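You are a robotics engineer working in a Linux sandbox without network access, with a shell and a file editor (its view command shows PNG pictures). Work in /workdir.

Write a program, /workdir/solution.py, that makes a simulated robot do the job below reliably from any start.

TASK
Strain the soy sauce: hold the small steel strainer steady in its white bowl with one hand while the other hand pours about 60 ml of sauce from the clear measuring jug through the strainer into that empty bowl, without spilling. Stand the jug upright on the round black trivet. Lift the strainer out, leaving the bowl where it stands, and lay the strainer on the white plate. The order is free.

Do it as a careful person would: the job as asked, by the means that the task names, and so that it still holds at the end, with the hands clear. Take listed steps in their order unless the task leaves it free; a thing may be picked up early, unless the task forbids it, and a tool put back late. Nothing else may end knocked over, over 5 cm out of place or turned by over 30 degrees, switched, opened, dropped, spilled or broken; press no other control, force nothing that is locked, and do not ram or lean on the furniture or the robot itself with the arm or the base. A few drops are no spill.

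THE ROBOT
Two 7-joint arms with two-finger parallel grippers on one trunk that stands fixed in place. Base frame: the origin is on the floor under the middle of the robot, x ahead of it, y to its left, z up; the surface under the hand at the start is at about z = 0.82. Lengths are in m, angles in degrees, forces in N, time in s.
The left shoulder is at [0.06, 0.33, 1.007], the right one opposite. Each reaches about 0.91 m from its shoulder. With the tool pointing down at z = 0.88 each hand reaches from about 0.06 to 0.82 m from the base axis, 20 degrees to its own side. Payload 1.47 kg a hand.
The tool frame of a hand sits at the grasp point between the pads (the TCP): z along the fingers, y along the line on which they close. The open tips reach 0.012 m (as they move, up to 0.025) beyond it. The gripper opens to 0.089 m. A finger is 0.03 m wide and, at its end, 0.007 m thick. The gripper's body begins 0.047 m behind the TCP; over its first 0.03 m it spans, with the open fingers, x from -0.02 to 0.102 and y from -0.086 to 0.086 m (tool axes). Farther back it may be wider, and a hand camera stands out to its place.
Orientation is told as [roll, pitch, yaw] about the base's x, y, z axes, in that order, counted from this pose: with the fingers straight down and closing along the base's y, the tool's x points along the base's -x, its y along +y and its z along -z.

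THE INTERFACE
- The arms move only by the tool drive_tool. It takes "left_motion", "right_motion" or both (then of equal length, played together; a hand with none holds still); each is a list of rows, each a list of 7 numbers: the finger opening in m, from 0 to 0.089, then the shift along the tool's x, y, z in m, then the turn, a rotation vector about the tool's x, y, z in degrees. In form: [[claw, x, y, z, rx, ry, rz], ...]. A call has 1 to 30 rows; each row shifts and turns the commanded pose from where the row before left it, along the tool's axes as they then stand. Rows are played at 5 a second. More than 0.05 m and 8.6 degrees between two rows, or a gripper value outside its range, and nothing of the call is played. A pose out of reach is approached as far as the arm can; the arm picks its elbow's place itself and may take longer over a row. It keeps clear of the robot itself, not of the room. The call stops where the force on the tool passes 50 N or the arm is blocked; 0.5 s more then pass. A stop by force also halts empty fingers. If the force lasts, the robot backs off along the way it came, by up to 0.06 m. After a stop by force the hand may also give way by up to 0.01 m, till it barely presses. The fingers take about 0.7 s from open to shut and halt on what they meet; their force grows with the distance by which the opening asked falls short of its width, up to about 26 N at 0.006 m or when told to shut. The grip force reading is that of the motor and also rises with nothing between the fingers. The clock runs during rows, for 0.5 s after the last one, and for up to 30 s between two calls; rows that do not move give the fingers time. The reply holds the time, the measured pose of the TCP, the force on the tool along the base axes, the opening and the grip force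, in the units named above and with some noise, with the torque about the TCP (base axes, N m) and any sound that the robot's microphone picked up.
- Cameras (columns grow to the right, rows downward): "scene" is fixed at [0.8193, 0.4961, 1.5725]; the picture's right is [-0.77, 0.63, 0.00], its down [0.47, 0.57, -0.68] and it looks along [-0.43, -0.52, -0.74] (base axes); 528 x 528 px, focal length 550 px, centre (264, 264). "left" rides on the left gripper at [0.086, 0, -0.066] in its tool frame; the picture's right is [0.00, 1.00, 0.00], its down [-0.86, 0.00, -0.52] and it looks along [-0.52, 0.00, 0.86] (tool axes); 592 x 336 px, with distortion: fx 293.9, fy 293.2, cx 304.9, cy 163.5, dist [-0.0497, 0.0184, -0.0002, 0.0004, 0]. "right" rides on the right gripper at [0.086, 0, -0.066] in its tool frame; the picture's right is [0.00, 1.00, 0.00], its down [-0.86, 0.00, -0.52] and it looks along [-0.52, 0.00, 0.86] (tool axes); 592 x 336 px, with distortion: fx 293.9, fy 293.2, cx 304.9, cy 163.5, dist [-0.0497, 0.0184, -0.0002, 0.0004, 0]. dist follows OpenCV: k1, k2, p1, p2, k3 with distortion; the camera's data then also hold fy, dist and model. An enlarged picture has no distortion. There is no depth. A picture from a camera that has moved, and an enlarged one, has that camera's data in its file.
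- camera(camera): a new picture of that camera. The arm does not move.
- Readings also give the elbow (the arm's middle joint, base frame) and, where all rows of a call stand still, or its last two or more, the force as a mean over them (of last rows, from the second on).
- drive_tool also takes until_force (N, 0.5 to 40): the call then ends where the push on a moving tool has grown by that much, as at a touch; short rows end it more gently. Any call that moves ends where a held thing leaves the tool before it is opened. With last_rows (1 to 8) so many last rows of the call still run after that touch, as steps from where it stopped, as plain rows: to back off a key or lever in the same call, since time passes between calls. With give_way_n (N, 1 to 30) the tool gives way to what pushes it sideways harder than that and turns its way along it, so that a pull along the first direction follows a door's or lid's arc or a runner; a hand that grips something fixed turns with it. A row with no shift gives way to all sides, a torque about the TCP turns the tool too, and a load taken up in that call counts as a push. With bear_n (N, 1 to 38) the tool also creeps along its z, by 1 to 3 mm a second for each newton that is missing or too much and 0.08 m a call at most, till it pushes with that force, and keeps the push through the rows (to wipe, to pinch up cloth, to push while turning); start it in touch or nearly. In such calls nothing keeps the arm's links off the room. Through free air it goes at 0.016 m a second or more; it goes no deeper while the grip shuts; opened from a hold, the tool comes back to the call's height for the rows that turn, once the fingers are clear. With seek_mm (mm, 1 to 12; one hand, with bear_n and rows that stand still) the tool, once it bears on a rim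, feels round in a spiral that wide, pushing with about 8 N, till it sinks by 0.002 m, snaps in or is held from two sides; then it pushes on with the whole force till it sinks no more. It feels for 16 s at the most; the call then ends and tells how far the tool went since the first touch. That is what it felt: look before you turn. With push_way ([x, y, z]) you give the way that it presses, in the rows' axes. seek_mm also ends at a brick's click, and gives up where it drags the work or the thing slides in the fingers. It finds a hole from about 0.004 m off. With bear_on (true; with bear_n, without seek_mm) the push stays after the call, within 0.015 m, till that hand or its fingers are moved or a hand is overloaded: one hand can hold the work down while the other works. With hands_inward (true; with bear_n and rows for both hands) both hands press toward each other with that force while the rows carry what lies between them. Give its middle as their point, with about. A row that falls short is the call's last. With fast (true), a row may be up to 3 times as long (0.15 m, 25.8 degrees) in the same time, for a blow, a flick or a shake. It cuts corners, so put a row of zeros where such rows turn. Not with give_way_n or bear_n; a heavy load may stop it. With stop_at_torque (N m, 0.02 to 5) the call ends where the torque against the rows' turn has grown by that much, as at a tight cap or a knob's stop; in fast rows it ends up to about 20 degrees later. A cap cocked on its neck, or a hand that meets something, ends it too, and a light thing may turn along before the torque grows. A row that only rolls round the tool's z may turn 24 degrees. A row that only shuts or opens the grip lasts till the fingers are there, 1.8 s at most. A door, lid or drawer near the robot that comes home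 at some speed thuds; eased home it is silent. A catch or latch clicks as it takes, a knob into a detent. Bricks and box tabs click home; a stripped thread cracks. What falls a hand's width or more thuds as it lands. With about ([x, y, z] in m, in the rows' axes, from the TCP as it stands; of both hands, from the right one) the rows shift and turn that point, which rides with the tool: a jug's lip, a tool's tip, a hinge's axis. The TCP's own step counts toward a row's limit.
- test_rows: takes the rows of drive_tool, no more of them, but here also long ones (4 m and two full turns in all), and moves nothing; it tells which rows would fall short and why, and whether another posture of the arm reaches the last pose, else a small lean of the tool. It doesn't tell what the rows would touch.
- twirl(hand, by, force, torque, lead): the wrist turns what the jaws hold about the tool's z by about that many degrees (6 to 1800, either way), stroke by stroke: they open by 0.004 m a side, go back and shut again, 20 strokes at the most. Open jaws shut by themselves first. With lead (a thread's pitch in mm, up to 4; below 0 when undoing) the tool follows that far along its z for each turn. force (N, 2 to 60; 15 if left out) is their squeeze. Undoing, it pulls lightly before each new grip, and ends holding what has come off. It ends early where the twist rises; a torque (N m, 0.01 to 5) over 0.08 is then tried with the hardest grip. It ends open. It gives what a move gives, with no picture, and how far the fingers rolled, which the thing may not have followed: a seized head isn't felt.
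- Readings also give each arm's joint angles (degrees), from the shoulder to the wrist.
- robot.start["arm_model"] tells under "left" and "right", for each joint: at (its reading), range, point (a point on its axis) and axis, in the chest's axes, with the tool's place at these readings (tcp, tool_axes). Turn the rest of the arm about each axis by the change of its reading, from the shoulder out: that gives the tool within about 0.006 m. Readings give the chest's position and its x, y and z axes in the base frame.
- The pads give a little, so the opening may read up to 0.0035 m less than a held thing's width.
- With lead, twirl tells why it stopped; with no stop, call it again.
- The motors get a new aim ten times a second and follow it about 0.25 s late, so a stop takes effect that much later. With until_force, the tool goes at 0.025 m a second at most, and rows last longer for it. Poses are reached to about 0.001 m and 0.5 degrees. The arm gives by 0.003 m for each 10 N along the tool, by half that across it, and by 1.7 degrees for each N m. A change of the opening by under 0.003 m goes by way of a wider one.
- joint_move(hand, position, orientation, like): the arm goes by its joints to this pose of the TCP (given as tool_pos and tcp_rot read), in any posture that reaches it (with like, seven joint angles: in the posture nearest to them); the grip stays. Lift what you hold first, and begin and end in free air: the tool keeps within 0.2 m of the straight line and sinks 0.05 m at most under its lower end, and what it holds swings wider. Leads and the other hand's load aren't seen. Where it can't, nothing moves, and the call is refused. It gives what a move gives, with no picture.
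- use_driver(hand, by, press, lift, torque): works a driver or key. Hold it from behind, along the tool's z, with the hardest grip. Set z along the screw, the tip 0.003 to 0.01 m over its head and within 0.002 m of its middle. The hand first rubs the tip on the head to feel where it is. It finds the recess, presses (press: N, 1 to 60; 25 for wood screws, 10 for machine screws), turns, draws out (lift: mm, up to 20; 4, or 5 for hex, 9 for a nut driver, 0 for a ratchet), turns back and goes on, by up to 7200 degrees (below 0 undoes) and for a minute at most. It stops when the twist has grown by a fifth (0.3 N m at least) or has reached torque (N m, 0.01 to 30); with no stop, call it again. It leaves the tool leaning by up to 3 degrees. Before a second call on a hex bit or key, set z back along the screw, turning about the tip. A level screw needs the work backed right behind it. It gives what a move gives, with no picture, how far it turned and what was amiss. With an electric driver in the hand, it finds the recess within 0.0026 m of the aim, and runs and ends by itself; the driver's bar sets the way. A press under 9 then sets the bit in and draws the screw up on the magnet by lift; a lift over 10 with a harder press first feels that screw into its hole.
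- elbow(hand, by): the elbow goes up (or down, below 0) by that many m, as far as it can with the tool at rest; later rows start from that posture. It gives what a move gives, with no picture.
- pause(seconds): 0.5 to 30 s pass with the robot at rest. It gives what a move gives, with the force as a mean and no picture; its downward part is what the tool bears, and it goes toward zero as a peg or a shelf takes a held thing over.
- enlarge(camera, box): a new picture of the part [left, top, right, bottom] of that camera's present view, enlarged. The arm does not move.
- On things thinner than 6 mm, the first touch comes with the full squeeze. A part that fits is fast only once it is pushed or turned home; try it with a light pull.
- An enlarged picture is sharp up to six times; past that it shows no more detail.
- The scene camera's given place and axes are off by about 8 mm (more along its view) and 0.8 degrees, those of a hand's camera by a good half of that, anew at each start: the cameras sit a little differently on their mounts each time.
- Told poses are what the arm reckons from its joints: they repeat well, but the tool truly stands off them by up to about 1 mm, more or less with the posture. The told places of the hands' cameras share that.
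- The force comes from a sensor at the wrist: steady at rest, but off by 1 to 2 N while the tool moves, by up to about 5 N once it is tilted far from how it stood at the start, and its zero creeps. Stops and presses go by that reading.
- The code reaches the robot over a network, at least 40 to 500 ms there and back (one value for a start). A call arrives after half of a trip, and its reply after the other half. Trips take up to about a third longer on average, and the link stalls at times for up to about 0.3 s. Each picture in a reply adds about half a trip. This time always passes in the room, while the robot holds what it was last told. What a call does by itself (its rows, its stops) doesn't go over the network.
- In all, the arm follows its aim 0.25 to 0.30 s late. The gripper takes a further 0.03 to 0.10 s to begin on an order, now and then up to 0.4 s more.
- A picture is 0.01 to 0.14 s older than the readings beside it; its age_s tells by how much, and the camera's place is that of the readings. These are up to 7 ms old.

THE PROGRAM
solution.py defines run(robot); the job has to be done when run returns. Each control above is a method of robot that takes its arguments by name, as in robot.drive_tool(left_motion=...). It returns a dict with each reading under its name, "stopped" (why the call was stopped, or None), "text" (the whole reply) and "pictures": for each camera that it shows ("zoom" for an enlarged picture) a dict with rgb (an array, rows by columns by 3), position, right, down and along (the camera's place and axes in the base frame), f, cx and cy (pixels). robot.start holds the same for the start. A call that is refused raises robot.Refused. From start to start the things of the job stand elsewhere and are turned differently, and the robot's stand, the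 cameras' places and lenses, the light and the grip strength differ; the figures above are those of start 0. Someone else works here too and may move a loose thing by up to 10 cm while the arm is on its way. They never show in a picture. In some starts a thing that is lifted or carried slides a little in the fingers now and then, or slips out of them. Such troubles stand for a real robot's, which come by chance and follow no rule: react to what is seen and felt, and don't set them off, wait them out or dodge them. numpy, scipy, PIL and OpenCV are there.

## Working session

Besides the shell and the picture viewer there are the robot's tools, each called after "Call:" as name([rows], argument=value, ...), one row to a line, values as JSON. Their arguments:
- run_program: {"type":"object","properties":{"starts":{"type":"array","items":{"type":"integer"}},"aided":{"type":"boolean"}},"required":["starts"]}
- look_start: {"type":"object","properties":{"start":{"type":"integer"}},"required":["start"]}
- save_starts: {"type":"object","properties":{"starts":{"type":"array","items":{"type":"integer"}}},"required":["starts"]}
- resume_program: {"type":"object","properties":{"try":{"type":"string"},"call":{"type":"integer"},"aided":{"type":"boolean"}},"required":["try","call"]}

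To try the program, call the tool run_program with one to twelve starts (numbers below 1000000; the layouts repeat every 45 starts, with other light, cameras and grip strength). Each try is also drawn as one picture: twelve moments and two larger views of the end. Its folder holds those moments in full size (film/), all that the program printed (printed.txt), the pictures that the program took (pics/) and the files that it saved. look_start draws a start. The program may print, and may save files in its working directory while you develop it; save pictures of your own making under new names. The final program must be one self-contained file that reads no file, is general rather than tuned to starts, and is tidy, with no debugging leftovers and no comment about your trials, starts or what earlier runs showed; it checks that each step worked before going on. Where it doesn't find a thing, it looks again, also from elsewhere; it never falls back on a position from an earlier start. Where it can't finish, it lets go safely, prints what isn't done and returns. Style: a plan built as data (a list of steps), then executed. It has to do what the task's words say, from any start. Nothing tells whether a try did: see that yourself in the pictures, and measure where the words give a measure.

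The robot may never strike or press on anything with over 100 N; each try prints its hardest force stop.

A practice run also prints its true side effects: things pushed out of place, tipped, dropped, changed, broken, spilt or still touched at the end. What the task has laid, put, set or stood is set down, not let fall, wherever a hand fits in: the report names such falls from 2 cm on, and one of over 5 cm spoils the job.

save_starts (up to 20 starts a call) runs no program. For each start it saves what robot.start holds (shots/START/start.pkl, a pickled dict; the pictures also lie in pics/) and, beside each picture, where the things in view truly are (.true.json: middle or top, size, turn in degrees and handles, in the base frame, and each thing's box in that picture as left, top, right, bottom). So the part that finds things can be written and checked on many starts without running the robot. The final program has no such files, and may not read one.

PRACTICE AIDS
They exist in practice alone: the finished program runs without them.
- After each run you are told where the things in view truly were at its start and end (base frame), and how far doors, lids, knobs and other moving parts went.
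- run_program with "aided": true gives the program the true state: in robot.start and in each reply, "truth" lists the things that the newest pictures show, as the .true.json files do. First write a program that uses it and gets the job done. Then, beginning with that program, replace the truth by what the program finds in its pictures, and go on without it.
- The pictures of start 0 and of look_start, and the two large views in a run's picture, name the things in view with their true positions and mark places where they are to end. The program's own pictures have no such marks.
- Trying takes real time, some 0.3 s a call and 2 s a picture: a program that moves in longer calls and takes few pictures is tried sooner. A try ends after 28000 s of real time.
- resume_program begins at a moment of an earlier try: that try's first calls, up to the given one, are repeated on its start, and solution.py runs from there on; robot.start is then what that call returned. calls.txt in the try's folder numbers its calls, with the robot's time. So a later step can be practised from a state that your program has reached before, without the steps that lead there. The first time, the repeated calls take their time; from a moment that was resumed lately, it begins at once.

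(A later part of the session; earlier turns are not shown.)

Call:
run_program(starts=[35,7,9], aided=true)

```text
start 35: the program ran to its end; ended at 249 s after 162 calls; force stops 0; side effects: none; picture: runs/012_start35/film.png
truly, at the start (base frame, m): steel strainer middle [0.737, 0.108, 0.851], turned -173.0 degrees; measuring jug middle [0.484, 0.116, 0.892], turned 12.0 degrees; small bowl middle [0.786, 0.108, 0.845], turned 91.0 degrees; trivet top [0.76, 0.313, 0.838], turned -90.0 degrees; side plate middle [0.495, -0.248, 0.83], turned 161.0 degrees
truly, at the end (base frame, m): steel strainer middle [0.486, -0.234, 0.849], turned 126.0 degrees; measuring jug middle [0.449, 0.202, 0.892], turned 151.0 degrees; small bowl middle [0.786, 0.108, 0.845], turned 91.0 degrees; trivet top [0.76, 0.313, 0.838], turned -90.0 degrees; side plate middle [0.495, -0.248, 0.83], turned 161.0 degrees; chopping board middle [0.778, 0.038, 0.822], turned 91.0 degrees; trivet middle [0.76, 0.313, 0.829], turned -90.0 degrees; teaspoon middle [0.71, -0.242, 0.827], turned 10.0 degrees; wooden spoon middle [0.76, 0.448, 0.828], turned -4.0 degrees
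 [-1.1, -0.9, -0.4] M [0.06, -0.14, 0.11] 0.0548  
152_r_strainer_lies.sight_strainer
        match strainer 0.34 [0.6846 0.2291 0.828 ] yaw 61.9 lean 0.0 err mm [172.  499.7   2. ] yaw -64.1
153   r t=240.4 joint[0] strainer_lies.sight_strainer.swing [ 0.4112 -0.1307  1.0376] [ 57  -3   2 123 -53  93 127] elb 1.30 F [-0.4, 0.0, -0.5] M [-0.07, -0.07, 0.02] 0.0548  
154_r_strainer_lies.sight_strainer
        match strainer 0.21 [ 0.5081 -0.2014  0.828 ] yaw -8.1 lean 0.0 err mm [-4.5 69.1  2. ] yaw -134.1
155 joint_move REFUSED it found no way there; nothing moved {'hand': 'right', 'position': [0.48935670294991407, -0.028810929180829822, 1.038], 'orientation': [-1.2722218725854067e-14, 60.00000000000001, 146.99999999999997], 'like': [59.40809532652034, 20.386495794026445, 0.0, 99.34777370660328, -62.40688283223172, 77.50277053444613, 117.29930409577736]}
lay the strainer on the plate: it found no way there; nothing moved
156   r t=242.7 drive[3] take_stock.let_go.rise.shift [ 0.4116 -0.1306  1.0706] [ 57  -5   3 119 -52  96 124] elb 1.30 F [-0.4, -0.3, -0.5] M [-0.05, -0.08, 0.05] 0.0548  
157   r t=244.0 drive[3] strainer_lies.sight_strainer.swing [ 0.4278 -0.1532  1.0382] [ 54  -5   1 124 -54  91 126] elb 1.30 F [-0.3, -0.1, -0.4] M [-0.04, -0.06, 0.03] 0.0548  
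158_r_strainer_lies.sight_strainer
        match strainer 0.21 [ 0.5109 -0.2054  0.828 ] yaw -7.9 lean 0.0 err mm [-1.7 65.2  2. ] yaw -133.9
159   r t=246.8 joint[0] strainer_lies.sight_strainer.swing [0.641  0.1058 1.0379] [ 45  26  -1  90 -73  39  95] elb 1.25 F [-1.3, -1.1, -0.5] M [0.07, -0.16, 0.13] 0.0548  
160_r_strainer_lies.sight_strainer
        match strainer 0.27 [0.6847 0.2386 0.828 ] yaw 56.8 lean 0.0 err mm [172.1 509.2   2. ] yaw -69.2
161 joint_move REFUSED it found no way there; nothing moved {'hand': 'right', 'position': [0.4116725775626829, -0.13115227410867264, 1.0379999999999998], 'orientation': [1.2722218725854067e-14, 59.999999999999986, 125.00000000000001], 'like': [58.83843551526407, 11.685713231915237, 0.0, 111.46373313809802, -52.400636973145, 91.12502559965134, 130.00679764711776]}
lay the strainer on the plate: it found no way there; nothing moved
162   r t=249.1 drive[3] take_stock.let_go.rise.shift [0.6401 0.1062 1.0704] [ 44  24   0  88 -70  41  90] elb 1.25 F [-1.2, -0.9, -0.5] M [0.06, -0.18, 0.1] 0.0548  
About 0 ml are in the bowl.
Not done: pour about 60 ml through the strainer.
Not done: stand the jug on the trivet.
Not done: lay the strainer on the plate.

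start 7: the program ran to its end; ended at 225 s after 152 calls; force stops 0; side effects: none; picture: runs/012_start7/film.png
truly, at the start (base frame, m): steel strainer middle [0.687, 0.105, 0.851], turned -173.0 degrees; measuring jug middle [0.372, 0.303, 0.892], turned 122.0 degrees; small bowl middle [0.736, 0.105, 0.845], turned 91.0 degrees; trivet top [0.71, 0.31, 0.838], turned -90.0 degrees; side plate middle [0.379, 0.036, 0.83], turned 87.0 degrees; teaspoon middle [0.66, -0.245, 0.827], turned 10.0 degrees; right table drawer middle [0.471, -0.265, 0.721], slid to 0.0 (shut 0.0, open 0.32)
truly, at the end (base frame, m): steel strainer middle [0.367, 0.048, 0.849], turned 130.0 degrees; measuring jug middle [0.709, 0.325, 0.91], turned 123.0 degrees; small bowl middle [0.736, 0.105, 0.845], turned 91.0 degrees; trivet top [0.71, 0.31, 0.838], turned -90.0 degrees; side plate middle [0.379, 0.036, 0.83], turned 87.0 degrees; trivet middle [0.71, 0.31, 0.829], turned -90.0 degrees; wooden spoon middle [0.71, 0.445, 0.828], turned -4.0 degrees; chopping board middle [0.728, 0.035, 0.822], turned 91.0 degrees; sauce ladle middle [0.72, 0.52, 0.85], turned 7.0 degrees
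truly, parts that move: right table drawer slides from 0 (shut) to 320 (open) mm: 0 at the start, 0 to 0 on the way, 0 at the end; kitchen scale tare button slides from 0 (shut) to 2 (open) mm: -0 at the start, -0 to -0 on the way, -0 at the end; dial turns from 0 (shut) to 355 (open) degrees: 0 at the start, 0 to 0 on the way, 0 at the end
rainer 0.18 [0.6374 0.0575 0.828 ] yaw -120.9 lean 0.0 err mm [241.4  44.1   2. ] yaw 109.1
139   r t=207.3 joint[0] strainer_lies.sight_strainer.swing [0.4896 0.1217 1.0386] [ 55  19  11  98 -69  70 110] elb 1.27 F [-0.3, 0.0, 0.1] M [-0.03, -0.06, -0.01] 0.0547  
140_r_strainer_lies.sight_strainer
        match strainer 0.23 [0.5967 0.2061 0.828 ] yaw 16.9 lean 0.0 err mm [200.6 192.7   2. ] yaw -113.1
lay the strainer on the plate: the strainer was not found
141   r t=209.3 drive[3] take_stock.let_go.rise.shift [0.4894 0.1215 1.0696] [ 54  18  11  95 -68  72 106] elb 1.27 F [-0.6, -0.1, 0.1] M [-0.03, -0.1, 0.0] 0.0547  
142   r t=211.2 joint[0] strainer_lies.sight_strainer.swing [0.3043 0.1254 1.0379] [ 70  38  21  67 -55 122 132] elb 1.21 F [0.8, -0.8, 0.2] M [0.05, 0.05, -0.05] 0.0547  
143_r_strainer_lies.sight_strainer
        match strainer 0.29 [0.3147 0.0861 0.828 ] yaw -121.4 lean 0.0 err mm [-81.3  72.8   2. ] yaw 108.6
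144   r t=214.6 joint[0] strainer_lies.sight_strainer.swing [0.5914 0.1046 1.038 ] [ 44  19   5  99 -77  43 100] elb 1.27 F [-1.2, 0.2, -0.4] M [-0.05, -0.2, -0.06] 0.0547  
145_r_strainer_lies.sight_strainer
        match strainer 0.28 [0.6154 0.2436 0.828 ] yaw 57.6 lean 0.0 err mm [219.3 230.3   2. ] yaw -72.4
146   r t=217.9 joint[0] strainer_lies.sight_strainer.swing [0.2862 0.1468 1.0375] [ 77  43  14  58 -52 124 129] elb 1.19 F [0.7, -0.1, 0.0] M [-0.01, 0.03, -0.08] 0.0547  
147_r_strainer_lies.sight_strainer
        match strainer 0.21 [0.3299 0.0327 0.828 ] yaw 142.7 lean 0.0 err mm [-66.2  19.4   2. ] yaw 12.7
148   r t=220.3 joint[0] strainer_lies.sight_strainer.swing [0.3973 0.1355 1.0385] [ 65  27  14  85 -61  95 118] elb 1.25 F [0.4, -0.7, 0.6] M [0.04, 0.02, 0.02] 0.0547  
149_r_strainer_lies.sight_strainer
        match strainer 0.18 [0.6346 0.1024 0.828 ] yaw -99.4 lean 0.0 err mm [238.5  89.    2. ] yaw 130.6
150   r t=222.6 joint[0] strainer_lies.sight_strainer.swing [0.4889 0.1221 1.0383] [ 54  19  11  97 -69  70 110] elb 1.27 F [-0.5, 0.0, 0.3] M [-0.02, -0.06, -0.02] 0.0547  
151_r_strainer_lies.sight_strainer
        match strainer 0.26 [0.6097 0.2118 0.828 ] yaw 76.2 lean 0.0 err mm [213.7 198.4   2. ] yaw -53.8
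lay the strainer on the plate: the strainer was not found
152   r t=224.7 drive[3] take_stock.let_go.rise.shift [0.4891 0.1214 1.0696] [ 54  18  11  95 -68  72 106] elb 1.27 F [-0.5, 0.4, 0.1] M [-0.07, -0.08, -0.08] 0.0547  
About 67 ml are in the bowl.
Not done: lay the strainer on the plate.

start 9: the program ran to its end; ended at 224 s after 162 calls; force stops 0; side effects: none; picture: runs/012_start9/film.png
truly, at the start (base frame, m): steel strainer middle [0.612, 0.055, 0.851], turned -173.0 degrees; measuring jug middle [0.338, 0.11, 0.892], turned -74.0 degrees; small bowl middle [0.661, 0.055, 0.845], turned 91.0 degrees; trivet top [0.57, 0.241, 0.838], turned -174.0 degrees; side plate middle [0.341, -0.195, 0.83], turned 0.0 degrees; trivet middle [0.57, 0.241, 0.829], turned -174.0 degrees
truly, at the end (base frame, m): steel strainer middle [0.332, -0.182, 0.849], turned 119.0 degrees; measuring jug middle [0.565, 0.253, 0.91], turned 113.0 degrees; small bowl middle [0.661, 0.055, 0.845], turned 91.0 degrees; trivet top [0.57, 0.241, 0.838], turned -174.0 degrees; side plate middle [0.341, -0.195, 0.83], turned 0.0 degrees; trivet middle [0.57, 0.241, 0.829], turned -174.0 degrees; chopping board middle [0.653, -0.015, 0.822], turned 91.0 degrees; wooden spoon middle [0.635, 0.395, 0.828], turned -4.0 degrees; sauce ladle middle [0.645, 0.47, 0.85], turned 7.0 degrees; teaspoon middle [0.585, -0.295, 0.827], turned 10.0 degrees
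truly, parts that move: left table drawer slides from 0 (shut) to 320 (open) mm: 0 at the start, 0 to 0 on the way, 0 at the end; kitchen scale tare button slides from 0 (shut) to 2 (open) mm: -0 at the start, -0 to -0 on the way, -0 at the end
496 -0.2203  0.828 ] yaw -166.7 lean 0.0 err mm [-4.3  1.2  2. ] yaw 74.3
149   r t=208.3 joint[0] strainer_lies.sight_strainer.swing [0.4246 0.0267 1.0382] [ 66   0   0 121 -66  70 115] elb 1.30 F [-0.4, -0.9, 0.1] M [0.06, -0.02, 0.12] 0.0547  
150_r_strainer_lies.sight_strainer
        match strainer 0.22 [0.5212 0.126  0.828 ] yaw -51.6 lean 0.0 err mm [167.3 347.5   2. ] yaw -170.6
lay the strainer on the plate: the strainer was not found
151   r t=210.4 drive[3] take_stock.let_go.rise.shift [0.4245 0.0269 1.0702] [ 66  -2   1 119 -64  72 111] elb 1.30 F [0.3, -0.5, 0.0] M [0.02, 0.01, 0.04] 0.0547  
152   r t=212.0 joint[0] strainer_lies.sight_strainer.swing [ 0.2813 -0.0913  1.038 ] [ 69  -2   8 119 -39 109 140] elb 1.30 F [-0.1, -0.5, -0.3] M [0.01, -0.03, 0.02] 0.0547  
153_r_strainer_lies.sight_strainer
        match strainer 0.22 [ 0.2932 -0.1891  0.828 ] yaw 106.2 lean 0.0 err mm [-60.8  32.4   2. ] yaw -12.8
154   r t=214.9 joint[0] strainer_lies.sight_strainer.swing [0.5126 0.0577 1.0378] [ 54   4  -2 118 -78  44 106] elb 1.30 F [-0.2, -0.5, 0.0] M [0.03, -0.03, 0.06] 0.0547  
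155_r_strainer_lies.sight_strainer
        match strainer 0.30 [0.6219 0.1686 0.828 ] yaw -58.4 lean 0.0 err mm [267.9 390.2   2. ] yaw -177.4
156   r t=217.8 joint[0] strainer_lies.sight_strainer.swing [ 0.2676 -0.0677  1.0383] [ 67   2  13 114 -38 111 142] elb 1.30 F [-0.2, -0.2, 0.3] M [0.04, -0.01, 0.02] 0.0547  
157_r_strainer_lies.sight_strainer
        match strainer 0.22 [ 0.3573 -0.1486  0.828 ] yaw 100.4 lean 0.0 err mm [ 3.4 73.   2. ] yaw -18.6
158   r t=220.0 joint[0] strainer_lies.sight_strainer.swing [ 0.3502 -0.0081  1.0379] [ 64   2  12 117 -54  92 126] elb 1.30 F [-0.2, -0.4, -0.1] M [0.03, -0.03, 0.05] 0.0547  
159_r_strainer_lies.sight_strainer
        match strainer 0.34 [ 0.3517 -0.2193  0.828 ] yaw -166.9 lean 0.0 err mm [-2.2  2.2  2. ] yaw 74.1
160   r t=222.0 joint[0] strainer_lies.sight_strainer.swing [0.4243 0.0269 1.0377] [ 59   0   8 121 -66  71 115] elb 1.30 F [0.0, -0.6, -0.3] M [0.01, -0.05, 0.07] 0.0547  
161_r_strainer_lies.sight_strainer
        match strainer 0.25 [0.5313 0.1265 0.828 ] yaw -49.7 lean 0.0 err mm [177.4 348.    2. ] yaw -168.7
lay the strainer on the plate: the strainer was not found
162   r t=224.1 drive[3] take_stock.let_go.rise.shift [0.4244 0.0267 1.0706] [ 59  -2   8 119 -64  72 111] elb 1.30 F [-0.4, -0.5, -0.2] M [0.02, -0.08, 0.07] 0.0547  
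About 60 ml are in the bowl.
Not done: lay the strainer on the plate.
```

```bash
ls /workdir/runs
```

```text
004_start0
005_start24
005_start7
006_start0
006_start5
007_start0
008_start0
009_start0
010_start35
010_start36
011_start35
011_start36
012_start35
012_start7
012_start9
```

```bash
cd /workdir/runs; cut -c1-210 012_start35/printed.txt | head -150
```

```text
  1   r t=3.3 joint[0] search.look_out.swing [ 0.3477 -0.3811  1.1935] [-19 -60   1 137  12  68 -20] elb 1.20 F [-0.7, -0.5, -0.4] M [0.07, -0.13, 0.05] 0.0888  
002_r_search.look_out
        match plate 1.00 [ 0.4947 -0.2528  0.82  ] yaw 0.0 lean 0.0 err mm [-0.3 -4.8  0. ] yaw 0.0
        match trivet 0.00 [ 0.2336 -0.2466  0.82  ] yaw 0.0 lean 0.0 err mm [-526.4 -559.6    0. ] yaw 0.0
  3   l t=8.6 joint[0] search.look_out.swing [0.5346 0.1192 1.139 ] [ 37 -20  -6 127 -45  36  59] elb 1.30 F [0.0, -0.1, 0.0] M [0.05, 0.0, -0.02] 0.0888  
004_l_search.look_out
        match bowl 0.97 [0.7855 0.11   0.824 ] yaw 0.0 lean 0.0 err mm [-0.5  2.   0. ] yaw 0.0
        match trivet 0.97 [0.7598 0.3144 0.82  ] yaw 0.0 lean 0.0 err mm [-0.2  1.4  0. ] yaw 0.0
        match jug 0.00 [0.4695 0.1136 0.82  ] yaw 11.6 lean 0.0 err mm [-1.3  0.4  0. ] yaw -0.4
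  5   l t=11.0 joint[0] search.look_out.swing [0.3754 0.1394 1.2137] [ 52 -40  -4 123 -30  73  52] elb 1.27 F [0.5, -0.3, -0.2] M [0.09, 0.08, 0.02] 0.0888  
006_l_search.look_out
        match jug 0.72 [0.4724 0.1144 0.82  ] yaw 13.7 lean 0.0 err mm [1.6 1.2 0. ] yaw 1.7
  7   r t=12.8 drive[2] take_jug.look_out.swing [ 0.3479 -0.381   1.1936] [-19 -60   0 137  12  69 -20] elb 1.20 F [-0.8, -0.3, -0.3] M [0.03, -0.13, 0.03] 0.0888  
008_r_take_jug.look_out
  9   l t=14.1 drive[2] take_jug.look_out.swing [0.3758 0.1394 1.2136] [ 52 -39  -4 122 -30  74  51] elb 1.27 F [0.2, 0.2, 0.1] M [0.03, 0.04, -0.02] 0.0888  
010_l_take_jug.look_out
 11   l t=15.7 joint[0] take_jug.sight_jug.swing [0.4129 0.1142 1.0818] [ 49 -33  -6 138 -33  53  58] elb 1.28 F [0.5, 0.1, -0.4] M [0.03, 0.04, -0.03] 0.0888  
012_l_take_jug.sight_jug
        match jug 0.82 [0.4708 0.1133 0.82  ] yaw 11.3 lean 0.0 err mm [0.  0.1 0. ] yaw -0.7
        best stand [0.465 0.195 0.82 ] 150.0 awk 1.1218621700398677 0.0 clear [0.1448 0.1443 0.1437 0.1432 0.1427 0.1434 0.1444 0.1451 0.1446 0.1441 0.1435 0.143 ]
 13   l t=21.5 joint[0] take_jug.slide_jug.swing [0.5559 0.1307 1.042 ] [   6   11   18   91   -4   78 -144] elb 1.28 F [-0.1, -0.4, -0.1] M [0.08, -0.01, -0.01] 0.0888  
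 14   l t=22.8 drive[1] take_jug.slide_jug.grip [0.5559 0.1307 1.042 ] [   6   11   18   91   -4   78 -144] elb 1.28 F [0.2, -0.2, 0.1] M [0.04, 0.03, -0.01] 0.05  
015_l_take_jug.slide_jug
        match jug 0.59 [0.4677 0.1134 0.82  ] yaw 13.0 lean 0.0 err mm [-3.1  0.2  0. ] yaw 1.0
 16   l t=24.6 drive[4] take_jug.slide_jug [0.5521 0.133  0.9811] [   6   12   17  101   -4   68 -143] elb 1.28 F [-0.2, 0.0, -0.1] M [-0.01, -0.03, 0.01] 0.05  
 17   l t=27.2 drive[8] take_jug.slide_jug [0.5524 0.1323 0.9419] [   6   13   17  105   -4   62 -142] elb 1.28 F [0.0, 0.1, -0.3] M [-0.02, 0.0, 0.0] 0.05  
 18   l t=28.5 drive[1] take_jug.slide_jug.grip [0.5524 0.1325 0.9419] [   6   13   17  105   -4   62 -142] elb 1.28 F [0.1, 0.2, -0.2] M [0.02, 0.0, 0.0] 0.0221  
 19   l t=31.2 drive[10] take_jug.slide_jug [0.5498 0.2144 0.9435] [   0    8   14  112   -2   61 -152] elb 1.29 F [0.0, -0.2, -0.1] M [-0.08, 0.01, 0.05] 0.0221  
 20   l t=37.7 drive[29] take_jug.slide_jug [0.3883 0.2362 0.9435] [ -8 -26  22 144  11  60 -22] elb 1.29 F [-0.5, -0.4, -0.6] M [-0.04, -0.04, -0.07] 0.0221  
 21   l t=38.8 drive[2] take_jug.slide_jug.shift [0.3882 0.2361 0.9431] [ -8 -26  22 144  11  60 -22] elb 1.29 F [-1.6, 0.3, 1.3] M [-0.06, -0.1, -0.05] 0.0221  
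 22   l t=39.9 drive[1] take_jug.slide_jug.grip [0.3883 0.2359 0.9417] [ -9 -25  23 144  11  60 -21] elb 1.29 F [0.3, 0.2, 0.1] M [-0.03, 0.04, 0.01] 0.0496  
 23   l t=42.0 drive[7] take_jug.slide_jug.shift [0.3888 0.2361 1.072 ] [ -8 -28  19 125   9  83 -21] elb 1.29 F [0.2, -0.2, -0.5] M [0.04, 0.03, 0.0] 0.0496  
024_l_take_jug.slide_jug
        match jug 0.72 [0.4635 0.1938 0.82  ] yaw 151.9 lean 0.0 err mm [ 2.7 -1.7  0. ] yaw 0.9
 25   l t=46.2 joint[0] take_jug.swing [0.3477 0.1756 1.0761] [ 60  -4   8 128 -55 114 135] elb 1.30 F [0.3, 1.4, 0.9] M [-0.08, 0.09, -0.07] 0.0496  
 26   l t=49.5 drive[13] take_jug [0.3474 0.1752 0.9361] [ 63  10   3 134 -52 101 152] elb 1.29 F [0.5, 1.1, 1.0] M [-0.1, 0.11, -0.02] 0.0296  
027_l_take_jug
        match jug 0.50 [0.462  0.2004 0.82  ] yaw 150.1 lean 0.0 err mm [1.2 4.9 0. ] yaw -0.9
pour about 60 ml through the strainer: the jug does not show where it was
 28   l t=51.7 drive[6] take_stock.let_go [0.3249 0.1322 0.9462] [ 66  14   6 126 -48 106 152] elb 1.28 F [0.2, 1.0, 0.9] M [-0.08, 0.1, -0.06] 0.0296  
 29   l t=53.6 drive[6] take_stock.let_go.rise.shift [0.3244 0.1328 1.0701] [ 66   2   7 121 -51 118 138] elb 1.30 F [-0.1, 1.5, 0.6] M [-0.07, 0.06, -0.12] 0.0296  
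 30   r t=54.7 drive[2] take_jug.look_out.swing [ 0.3477 -0.3806  1.1938] [-19 -60   0 137  12  69 -20] elb 1.20 F [-0.7, -0.2, -0.1] M [0.02, -0.1, 0.02] 0.0888  
031_r_take_jug.look_out
 32   l t=57.6 joint[0] take_jug.look_out.swing [0.3758 0.1399 1.2137] [ 52 -40  -4 123 -30  73  52] elb 1.27 F [-0.1, 0.7, -0.5] M [-0.01, -0.03, -0.04] 0.0296  
033_l_take_jug.look_out
 34   l t=59.1 joint[0] take_jug.sight_jug.swing [0.4041 0.1935 1.0819] [ 29 -45   0 147 -20  50  38] elb 1.25 F [0.2, 0.3, 0.2] M [0.01, 0.04, -0.04] 0.0296  
035_l_take_jug.sight_jug
        match jug 0.90 [0.463  0.1948 0.82  ] yaw 151.0 lean 0.0 err mm [ 2.2 -0.7  0. ] yaw -0.0
        best stand [0.463  0.1948 0.82  ] 150.0 awk 0.0 0.0 clear [0.1424 0.1424 0.1424 0.1424 0.1424 0.1424 0.1424 0.1424 0.1424 0.1424 0.1424 0.1424]
 36   l t=63.0 joint[0] take_jug.swing [0.3466 0.1785 1.0762] [ 62  -6   6 129 -55 113 135] elb 1.30 F [0.7, 1.8, 0.7] M [-0.08, 0.09, -0.05] 0.0296  
 37   l t=66.5 drive[13] take_jug [0.3472 0.1797 0.9356] [ 60  10   6 135 -53 101 152] elb 1.29 F [0.2, 1.3, 1.0] M [-0.11, 0.1, -0.09] 0.0296  
038_l_take_jug
        match jug 0.49 [0.4623 0.2    0.82  ] yaw 150.0 lean 0.0 err mm [1.5 4.6 0. ] yaw -1.0
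pour about 60 ml through the strainer: the jug does not show where it was
 39   l t=68.7 drive[6] take_stock.let_go [0.3232 0.1363 0.9457] [ 67  14   5 128 -48 106 152] elb 1.28 F [0.0, 1.1, 1.0] M [-0.1, 0.09, -0.08] 0.0296  
 40   l t=70.5 drive[6] take_stock.let_go.rise.shift [0.3238 0.1361 1.0697] [ 67   1   7 122 -52 118 138] elb 1.30 F [-0.1, 1.2, 0.7] M [-0.06, 0.07, -0.1] 0.0296  
 41   r t=71.7 drive[2] take_jug.look_out.swing [ 0.3477 -0.3806  1.1939] [-19 -60   0 137  12  69 -19] elb 1.20 F [-0.6, -0.2, -0.2] M [0.02, -0.1, 0.02] 0.0888  
042_r_take_jug.look_out
 43   l t=74.5 joint[0] take_jug.look_out.swing [0.3757 0.1392 1.2137] [ 52 -40  -4 122 -30  73  52] elb 1.27 F [0.4, 0.4, -0.1] M [-0.01, 0.04, -0.03] 0.0296  
044_l_take_jug.look_out
 45   l t=76.1 joint[0] take_jug.sight_jug.swing [0.4038 0.1948 1.0821] [ 29 -45   0 147 -20  50  38] elb 1.25 F [-0.1, 0.0, -0.3] M [0.04, -0.03, 0.0] 0.0296  
046_l_take_jug.sight_jug
        match jug 0.89 [0.4631 0.195  0.82  ] yaw 150.8 lean 0.0 err mm [ 2.3 -0.4  0. ] yaw -0.2
        best stand [0.4631 0.195  0.82  ] 150.0 awk 0.0 0.0 clear [0.1424 0.1424 0.1424 0.1424 0.1424 0.1424 0.1424 0.1424 0.1424 0.1424 0.1424 0.1424]
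 47   l t=80.3 joint[0] take_jug.swing [0.3468 0.1793 1.076 ] [ 63  -6   5 130 -56 113 135] elb 1.30 F [0.2, 1.6, 0.9] M [-0.09, 0.08, -0.09] 0.0296  
 48   l t=83.3 drive[12] take_jug [0.3471 0.1795 0.9358] [ 61  10   5 135 -53 101 153] elb 1.29 F [0.4, 1.0, 1.1] M [-0.1, 0.12, -0.03] 0.0296  
049_l_take_jug
        match jug 0.52 [0.462  0.1996 0.82  ] yaw 149.7 lean 0.0 err mm [1.2 4.2 0. ] yaw -1.3
pour about 60 ml through the strainer: the jug does not show where it was
 50   l t=85.6 drive[6] take_stock.let_go [0.3237 0.1367 0.9462] [ 64  14   8 128 -49 106 152] elb 1.28 F [0.4, 1.4, 0.7] M [-0.05, 0.09, -0.06] 0.0296  
 51   l t=87.5 drive[6] take_stock.let_go.rise.shift [0.3234 0.1362 1.0698] [ 64   1  10 123 -52 118 138] elb 1.30 F [0.0, 1.0, 0.8] M [-0.07, 0.07, -0.08] 0.0296  
 52   r t=88.6 drive[2] take_jug.look_out.swing [ 0.3477 -0.3807  1.1938] [-19 -60   0 137  12  69 -19] elb 1.20 F [-0.6, -0.1, -0.3] M [0.02, -0.1, 0.01] 0.0888  
053_r_take_jug.look_out
 54   l t=91.4 joint[0] take_jug.look_out.swing [0.3755 0.1398 1.2135] [ 52 -40  -4 123 -30  73  51] elb 1.27 F [0.2, -0.3, 0.0] M [0.06, 0.04, 0.03] 0.0296  
055_l_take_jug.look_out
 56   l t=93.0 joint[0] take_jug.sight_jug.swing [0.4042 0.1944 1.0815] [ 29 -45   0 147 -20  50  38] elb 1.25 F [0.3, 0.1, -0.1] M [0.02, 0.04, -0.01] 0.0296  
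057_l_take_jug.sight_jug
        match jug 0.90 [0.4628 0.1947 0.82  ] yaw 151.0 lean 0.0 err mm [ 2.  -0.8  0. ] yaw 0.0
        best stand [0.4628 0.1947 0.82  ] 150.0 awk 0.0 0.0 clear [0.1421 0.1421 0.1421 0.1421 0.1421 0.1421 0.1421 0.1421 0.1421 0.1421 0.1421 0.1421]
 58   l t=97.0 joint[0] take_jug.swing [0.3468 0.1777 1.0759] [ 64  -6   5 129 -55 114 135] elb 1.30 F [0.4, 1.5, 0.7] M [-0.09, 0.09, -0.07] 0.0296  
 59   l t=100.1 drive[12] take_jug [0.3467 0.179  0.936 ] [ 62  10   5 135 -52 101 153] elb 1.29 F [0.2, 1.2, 1.2] M [-0.11, 0.1, -0.06] 0.0296  
060_l_take_jug
        match jug 0.49 [0.4623 0.2003 0.82  ] yaw 150.0 lean 0.0 err mm [1.5 4.8 0. ] yaw -1.0
pour about 60 ml through the strainer: the jug does not show where it was
 61   l t=102.3 drive[6] take_stock.let_go [0.3235 0.1364 0.9463] [ 65  13   8 128 -48 106 152] elb 1.28 F [0.3, 1.4, 0.9] M [-0.1, 0.1, -0.06] 0.0296  
 62   l t=104.2 drive[6] take_stock.let_go.rise.shift [0.3229 0.1367 1.0704] [ 65   1   9 122 -52 118 138] elb 1.30 F [0.3, 1.1, 0.8] M [-0.07, 0.08, -0.04] 0.0296  
 63   l t=106.3 joint[0] jug_stands.swing [0.3592 0.1763 1.095 ] [ 51 -53   0 153 -48  62  78] elb 1.22 F [0.2, 0.3, 0.5] M [0.02, 0.09, -0.03] 0.0296  
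064_l_jug_stands
        match jug 0.84 [0.4642 0.1955 0.82  ] yaw 151.7 lean 0.0 err mm [3.4 0.  0. ] yaw 0.7
        match trivet 0.82 [0.7595 0.3134 0.82  ] yaw 0.0 lean 0.0 err mm [-0.5  0.4  0. ] yaw 0.0
 65   r t=108.4 drive[2] take_jug.look_out.swing [ 0.3477 -0.3806  1.1938] [-19 -60   0 137  12  69 -19] elb 1.20 F [-0.7, -0.4, -0.2] M [0.05, -0.11, 0.03] 0.0888  
066_r_take_jug.look_out
 67   l t=110.1 joint[0] take_jug.look_out.swing [0.3761 0.1396 1.2139] [ 52 -39  -4 122 -30  74  52] elb 1.27 F [0.6, 0.6, 0.1] M [-0.03, 0.08, -0.06] 0.0296  
068_l_take_jug.look_out
 69   l t=111.7 joint[0] take_jug.sight_jug.swing [0.4049 0.1952 1.0825] [ 29 -45   0 147 -20  50  38] elb 1.25 F [0.4, 0.1, 0.1] M [0.03, 0.08, 0.0] 0.0296  
070_l_take_jug.sight_jug
        match jug 0.92 [0.4625 0.1947 0.82  ] yaw 150.4 lean 0.0 err mm [ 1.7 -0.8  0. ] yaw -0.6
        best stand [0.4625 0.1947 0.82  ] 150.0 awk 0.0 0.0 clear [0.1418 0.1418 0.1418 0.1418 0.1418 0.1418 0.1418 0.1418 0.1418 0.1418 0.1418 0.1418]
 71   l t=115.7 joint[0] take_jug.swing [0.3465 0.1797 1.0765] [ 63  -7   5 130 -56 113 135] elb 1.30 F [-0.2, 1.0, 0.9] M [-0.08, 0.09, -0.09] 0.0296  
 72   l t=119.0 drive[13] take_jug [0.3465 0.1798 0.9349] [ 61  10   6 135 -53 100 153] elb 1.29 F [0.4, 1.5, 1.0] M [-0.09, 0.12, -0.04] 0.0296  
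073_l_take_jug
        match jug 0.54 [0.4631 0.2008 0.82  ] yaw 150.7 lean 0.0 err mm [2.3 5.3 0. ] yaw -0.3
stand the jug on the trivet: the jug does not show where it was
 74   l t=121.2 drive[6] take_stock.let_go [0.3218 0.1371 0.9457] [ 64  13   8 128 -49 106 153] elb 1.28 F [0.0, 1.4, 0.8] M [-0.07, 0.08, -0.1] 0.0296  
 75   l t=123.1 drive[6] take_stock.let_go.rise.shift [0.3216 0.1366 1.0697] [ 64   0  10 123 -52 117 138] elb 1.30 F [0.1, 1.2, 1.1] M [-0.1, 0.11, -0.08] 0.0296  
 76   l t=125.1 joint[0] jug_stands.swing [0.3587 0.176  1.0951] [ 51 -53   0 153 -48  62  78] elb 1.22 F [0.0, -0.1, -0.2] M [0.06, 0.02, 0.03] 0.0296  
077_l_jug_stands
        match jug 0.87 [0.4643 0.1953 0.82  ] yaw 151.5 lean 0.0 err mm [ 3.5 -0.2  0. ] yaw 0.5
        match trivet 0.86 [0.7589 0.3129 0.82  ] yaw 0.0 lean 0.0 err mm [-1.1 -0.1  0. ] yaw 0.0
 78   r t=127.2 drive[2] take_jug.look_out.swing [ 0.3477 -0.3807  1.1938] [-19 -60   0 137  12  69 -19] elb 1.20 F [-0.8, -0.6, -0.3] M [0.07, -0.13, 0.05] 0.0888  
079_r_take_jug.look_out
 80   l t=128.8 joint[0] take_jug.look_out.swing [0.376  0.1392 1.2136] [ 52 -39  -4 122 -30  74  52] elb 1.27 F [0.1, 0.4, 0.1] M [-0.01, 0.04, -0.05] 0.0296  
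081_l_take_jug.look_out
 82   l t=130.6 joint[0] take_jug.sight_jug.swing [0.4052 0.1946 1.0816] [ 29 -45   0 147 -20  50  38] elb 1.25 F [0.7, 0.2, 0.1] M [0.02, 0.11, -0.01] 0.0296  
083_l_take_jug.sight_jug
        match jug 0.87 [0.4627 0.1948 0.82  ] yaw 150.2 lean 0.0 err mm [ 1.9 -0.6  0. ] yaw -0.8
        best stand [0.4627 0.1948 0.82  ] 150.0 awk 0.0 0.0 clear [0.142 0.142 0.142 0.142 0.142 0.142 0.142 0.142 0.142 0.142 0.142 0.142]
 84   l t=134.6 joint[0] take_jug.swing [0.3463 0.1799 1.0761] [ 65  -7   4 130 -56 113 135] elb 1.30 F [0.5, 1.5, 0.7] M [-0.06, 0.09, -0.03] 0.0296  
 85   l t=137.9 drive[13] take_jug [0.3461 0.1805 0.9356] [ 62   9   4 136 -53 100 152] elb 1.29 F [0.3, 1.4, 1.0] M [-0.11, 0.11, -0.07] 0.0296  
086_l_take_jug
        match jug 0.50 [0.4625 0.2    0.82  ] yaw 149.9 lean 0.0 err mm [1.6 4.5 0. ] yaw -1.1
stand the jug on the trivet: the jug does not show where it was
 87   l t=140.2 drive[6] take_stock.let_go [0.322  0.1374 0.9465] [ 66  13   7 128 -48 106 152] elb 1.28 F [0.3, 1.2, 0.9] M [-0.09, 0.11, -0.04] 0.0296  
 88   l t=142.0 drive[6] take_stock.let_go.rise.shift [0.3226 0.1378 1.0701] [ 65   0   8 123 -52 117 138] elb 1.30 F [0.3, 1.4, 0.7] M [-0.05, 0.07, -0.08] 0.0296  
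 89   l t=144.1 joint[0] jug_stands.swing [0.3594 0.1766 1.0952] [ 51 -53   0 153 -48  62  78] elb 1.23 F [0.5, 0.4, 0.4] M [0.02, 0.12, -0.03] 0.0296  
090_l_jug_stands
        match jug 0.90 [0.4643 0.1957 0.82  ] yaw 151.8 lean 0.0 err mm [3.5 0.2 0. ] yaw 0.8
        match trivet 0.83 [0.7536 0.3145 0.82  ] yaw 0.0 lean 0.0 err mm [-6.4  1.5  0. ] yaw 0.0
 91   r t=146.2 drive[2] take_jug.look_out.swing [ 0.3477 -0.3806  1.1938] [-19 -60   0 137  12  69 -19] elb 1.20 F [-0.6, -0.6, 0.0] M [0.07, -0.08, 0.05] 0.0888  
092_r_take_jug.look_out
 93   l t=148.0 joint[0] take_jug.look_out.swing [0.3758 0.1394 1.214 ] [ 52 -39  -4 122 -30  73  51] elb 1.27 F [0.2, 0.7, 0.0] M [-0.04, 0.05, -0.07] 0.0296  
094_l_take_jug.look_out
 95   l t=149.6 joint[0] take_jug.sight_jug.swing [0.4053 0.1951 1.0813] [ 29 -45   0 147 -21  50  38] elb 1.25 F [-0.4, 0.6, -0.3] M [-0.04, -0.01, -0.04] 0.0296  
096_l_take_jug.sight_jug
        match jug 0.92 [0.4627 0.1949 0.82  ] yaw 150.3 lean 0.0 err mm [ 1.9 -0.5  0. ] yaw -0.7
        best stand [0.4627 0.1949 0.82  ] 150.0 awk 0.0 0.0 clear [0.1421 0.1421 0.1421 0.1421 0.1421 0.1421 0.1421 0.1421 0.1421 0.1421 0.1421 0.1421]
 97   l t=153.6 joint[0] take_jug.swing [0.3468 0.18   1.0764] [ 63  -7   5 130 -56 113 134] elb 1.30 F [0.1, 1.7, 0.9] M [-0.1, 0.1, -0.1] 0.0296  
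 98   l t=156.9 drive[13] take_jug [0.3465 0.1801 0.9351] [ 61  10   6 135 -53 100 153] elb 1.29 F [0.3, 1.2, 1.2] M [-0.11, 0.13, -0.05] 0.0296  
099_l_take_jug
        match jug 0.54 [0.4628 0.2005 0.82  ] yaw 150.2 lean 0.0 err mm [1.9 5.  0. ] yaw -0.8
stand the jug on the trivet: the jug does not show where it was
100   l t=159.1 drive[6] take_stock.let_go [0.3226 0.1368 0.9457] [ 64  13   8 128 -49 106 153] elb 1.28 F [0.0, 1.7, 0.9] M [-0.12, 0.1, -0.13] 0.0296  
101   l t=161.0 drive[6] take_stock.let_go.rise.shift [0.3223 0.1379 1.0693] [ 64   0  10 124 -52 117 138] elb 1.30 F [0.1, 1.2, 0.9] M [-0.07, 0.1, -0.08] 0.0296  
102   l t=163.1 joint[0] jug_stands.swing [0.3589 0.1762 1.0957] [ 51 -53   0 153 -48  62  78] elb 1.22 F [0.1, 0.5, 0.1] M [0.0, 0.07, -0.06] 0.0296  
103_l_jug_stands
        match jug 0.87 [0.4646 0.1954 0.82  ] yaw 151.4 lean 0.0 err mm [ 3.8 -0.1  0. ] yaw 0.4
        match trivet 0.86 [0.7589 0.313  0.82  ] yaw 0.0 lean 0.0 err mm [-1.1  0.   0. ] yaw 0.0
104   r t=165.3 drive[2] take_jug.look_out.swing [ 0.3477 -0.3806  1.1938] [-19 -60   0 137  12  69 -19] elb 1.20 F [-0.8, -0.5, -0.1] M [0.06, -0.12, 0.04] 0.0888  
105_r_take_jug.look_out
106   l t=167.0 joint[0] take_jug.look_out.swing [0.3758 0.1397 1.2134] [ 52 -40  -3 123 -30  73  52] elb 1.27 F [0.5, 0.4, -0.3] M [-0.01, 0.07, -0.02] 0.0296  
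```

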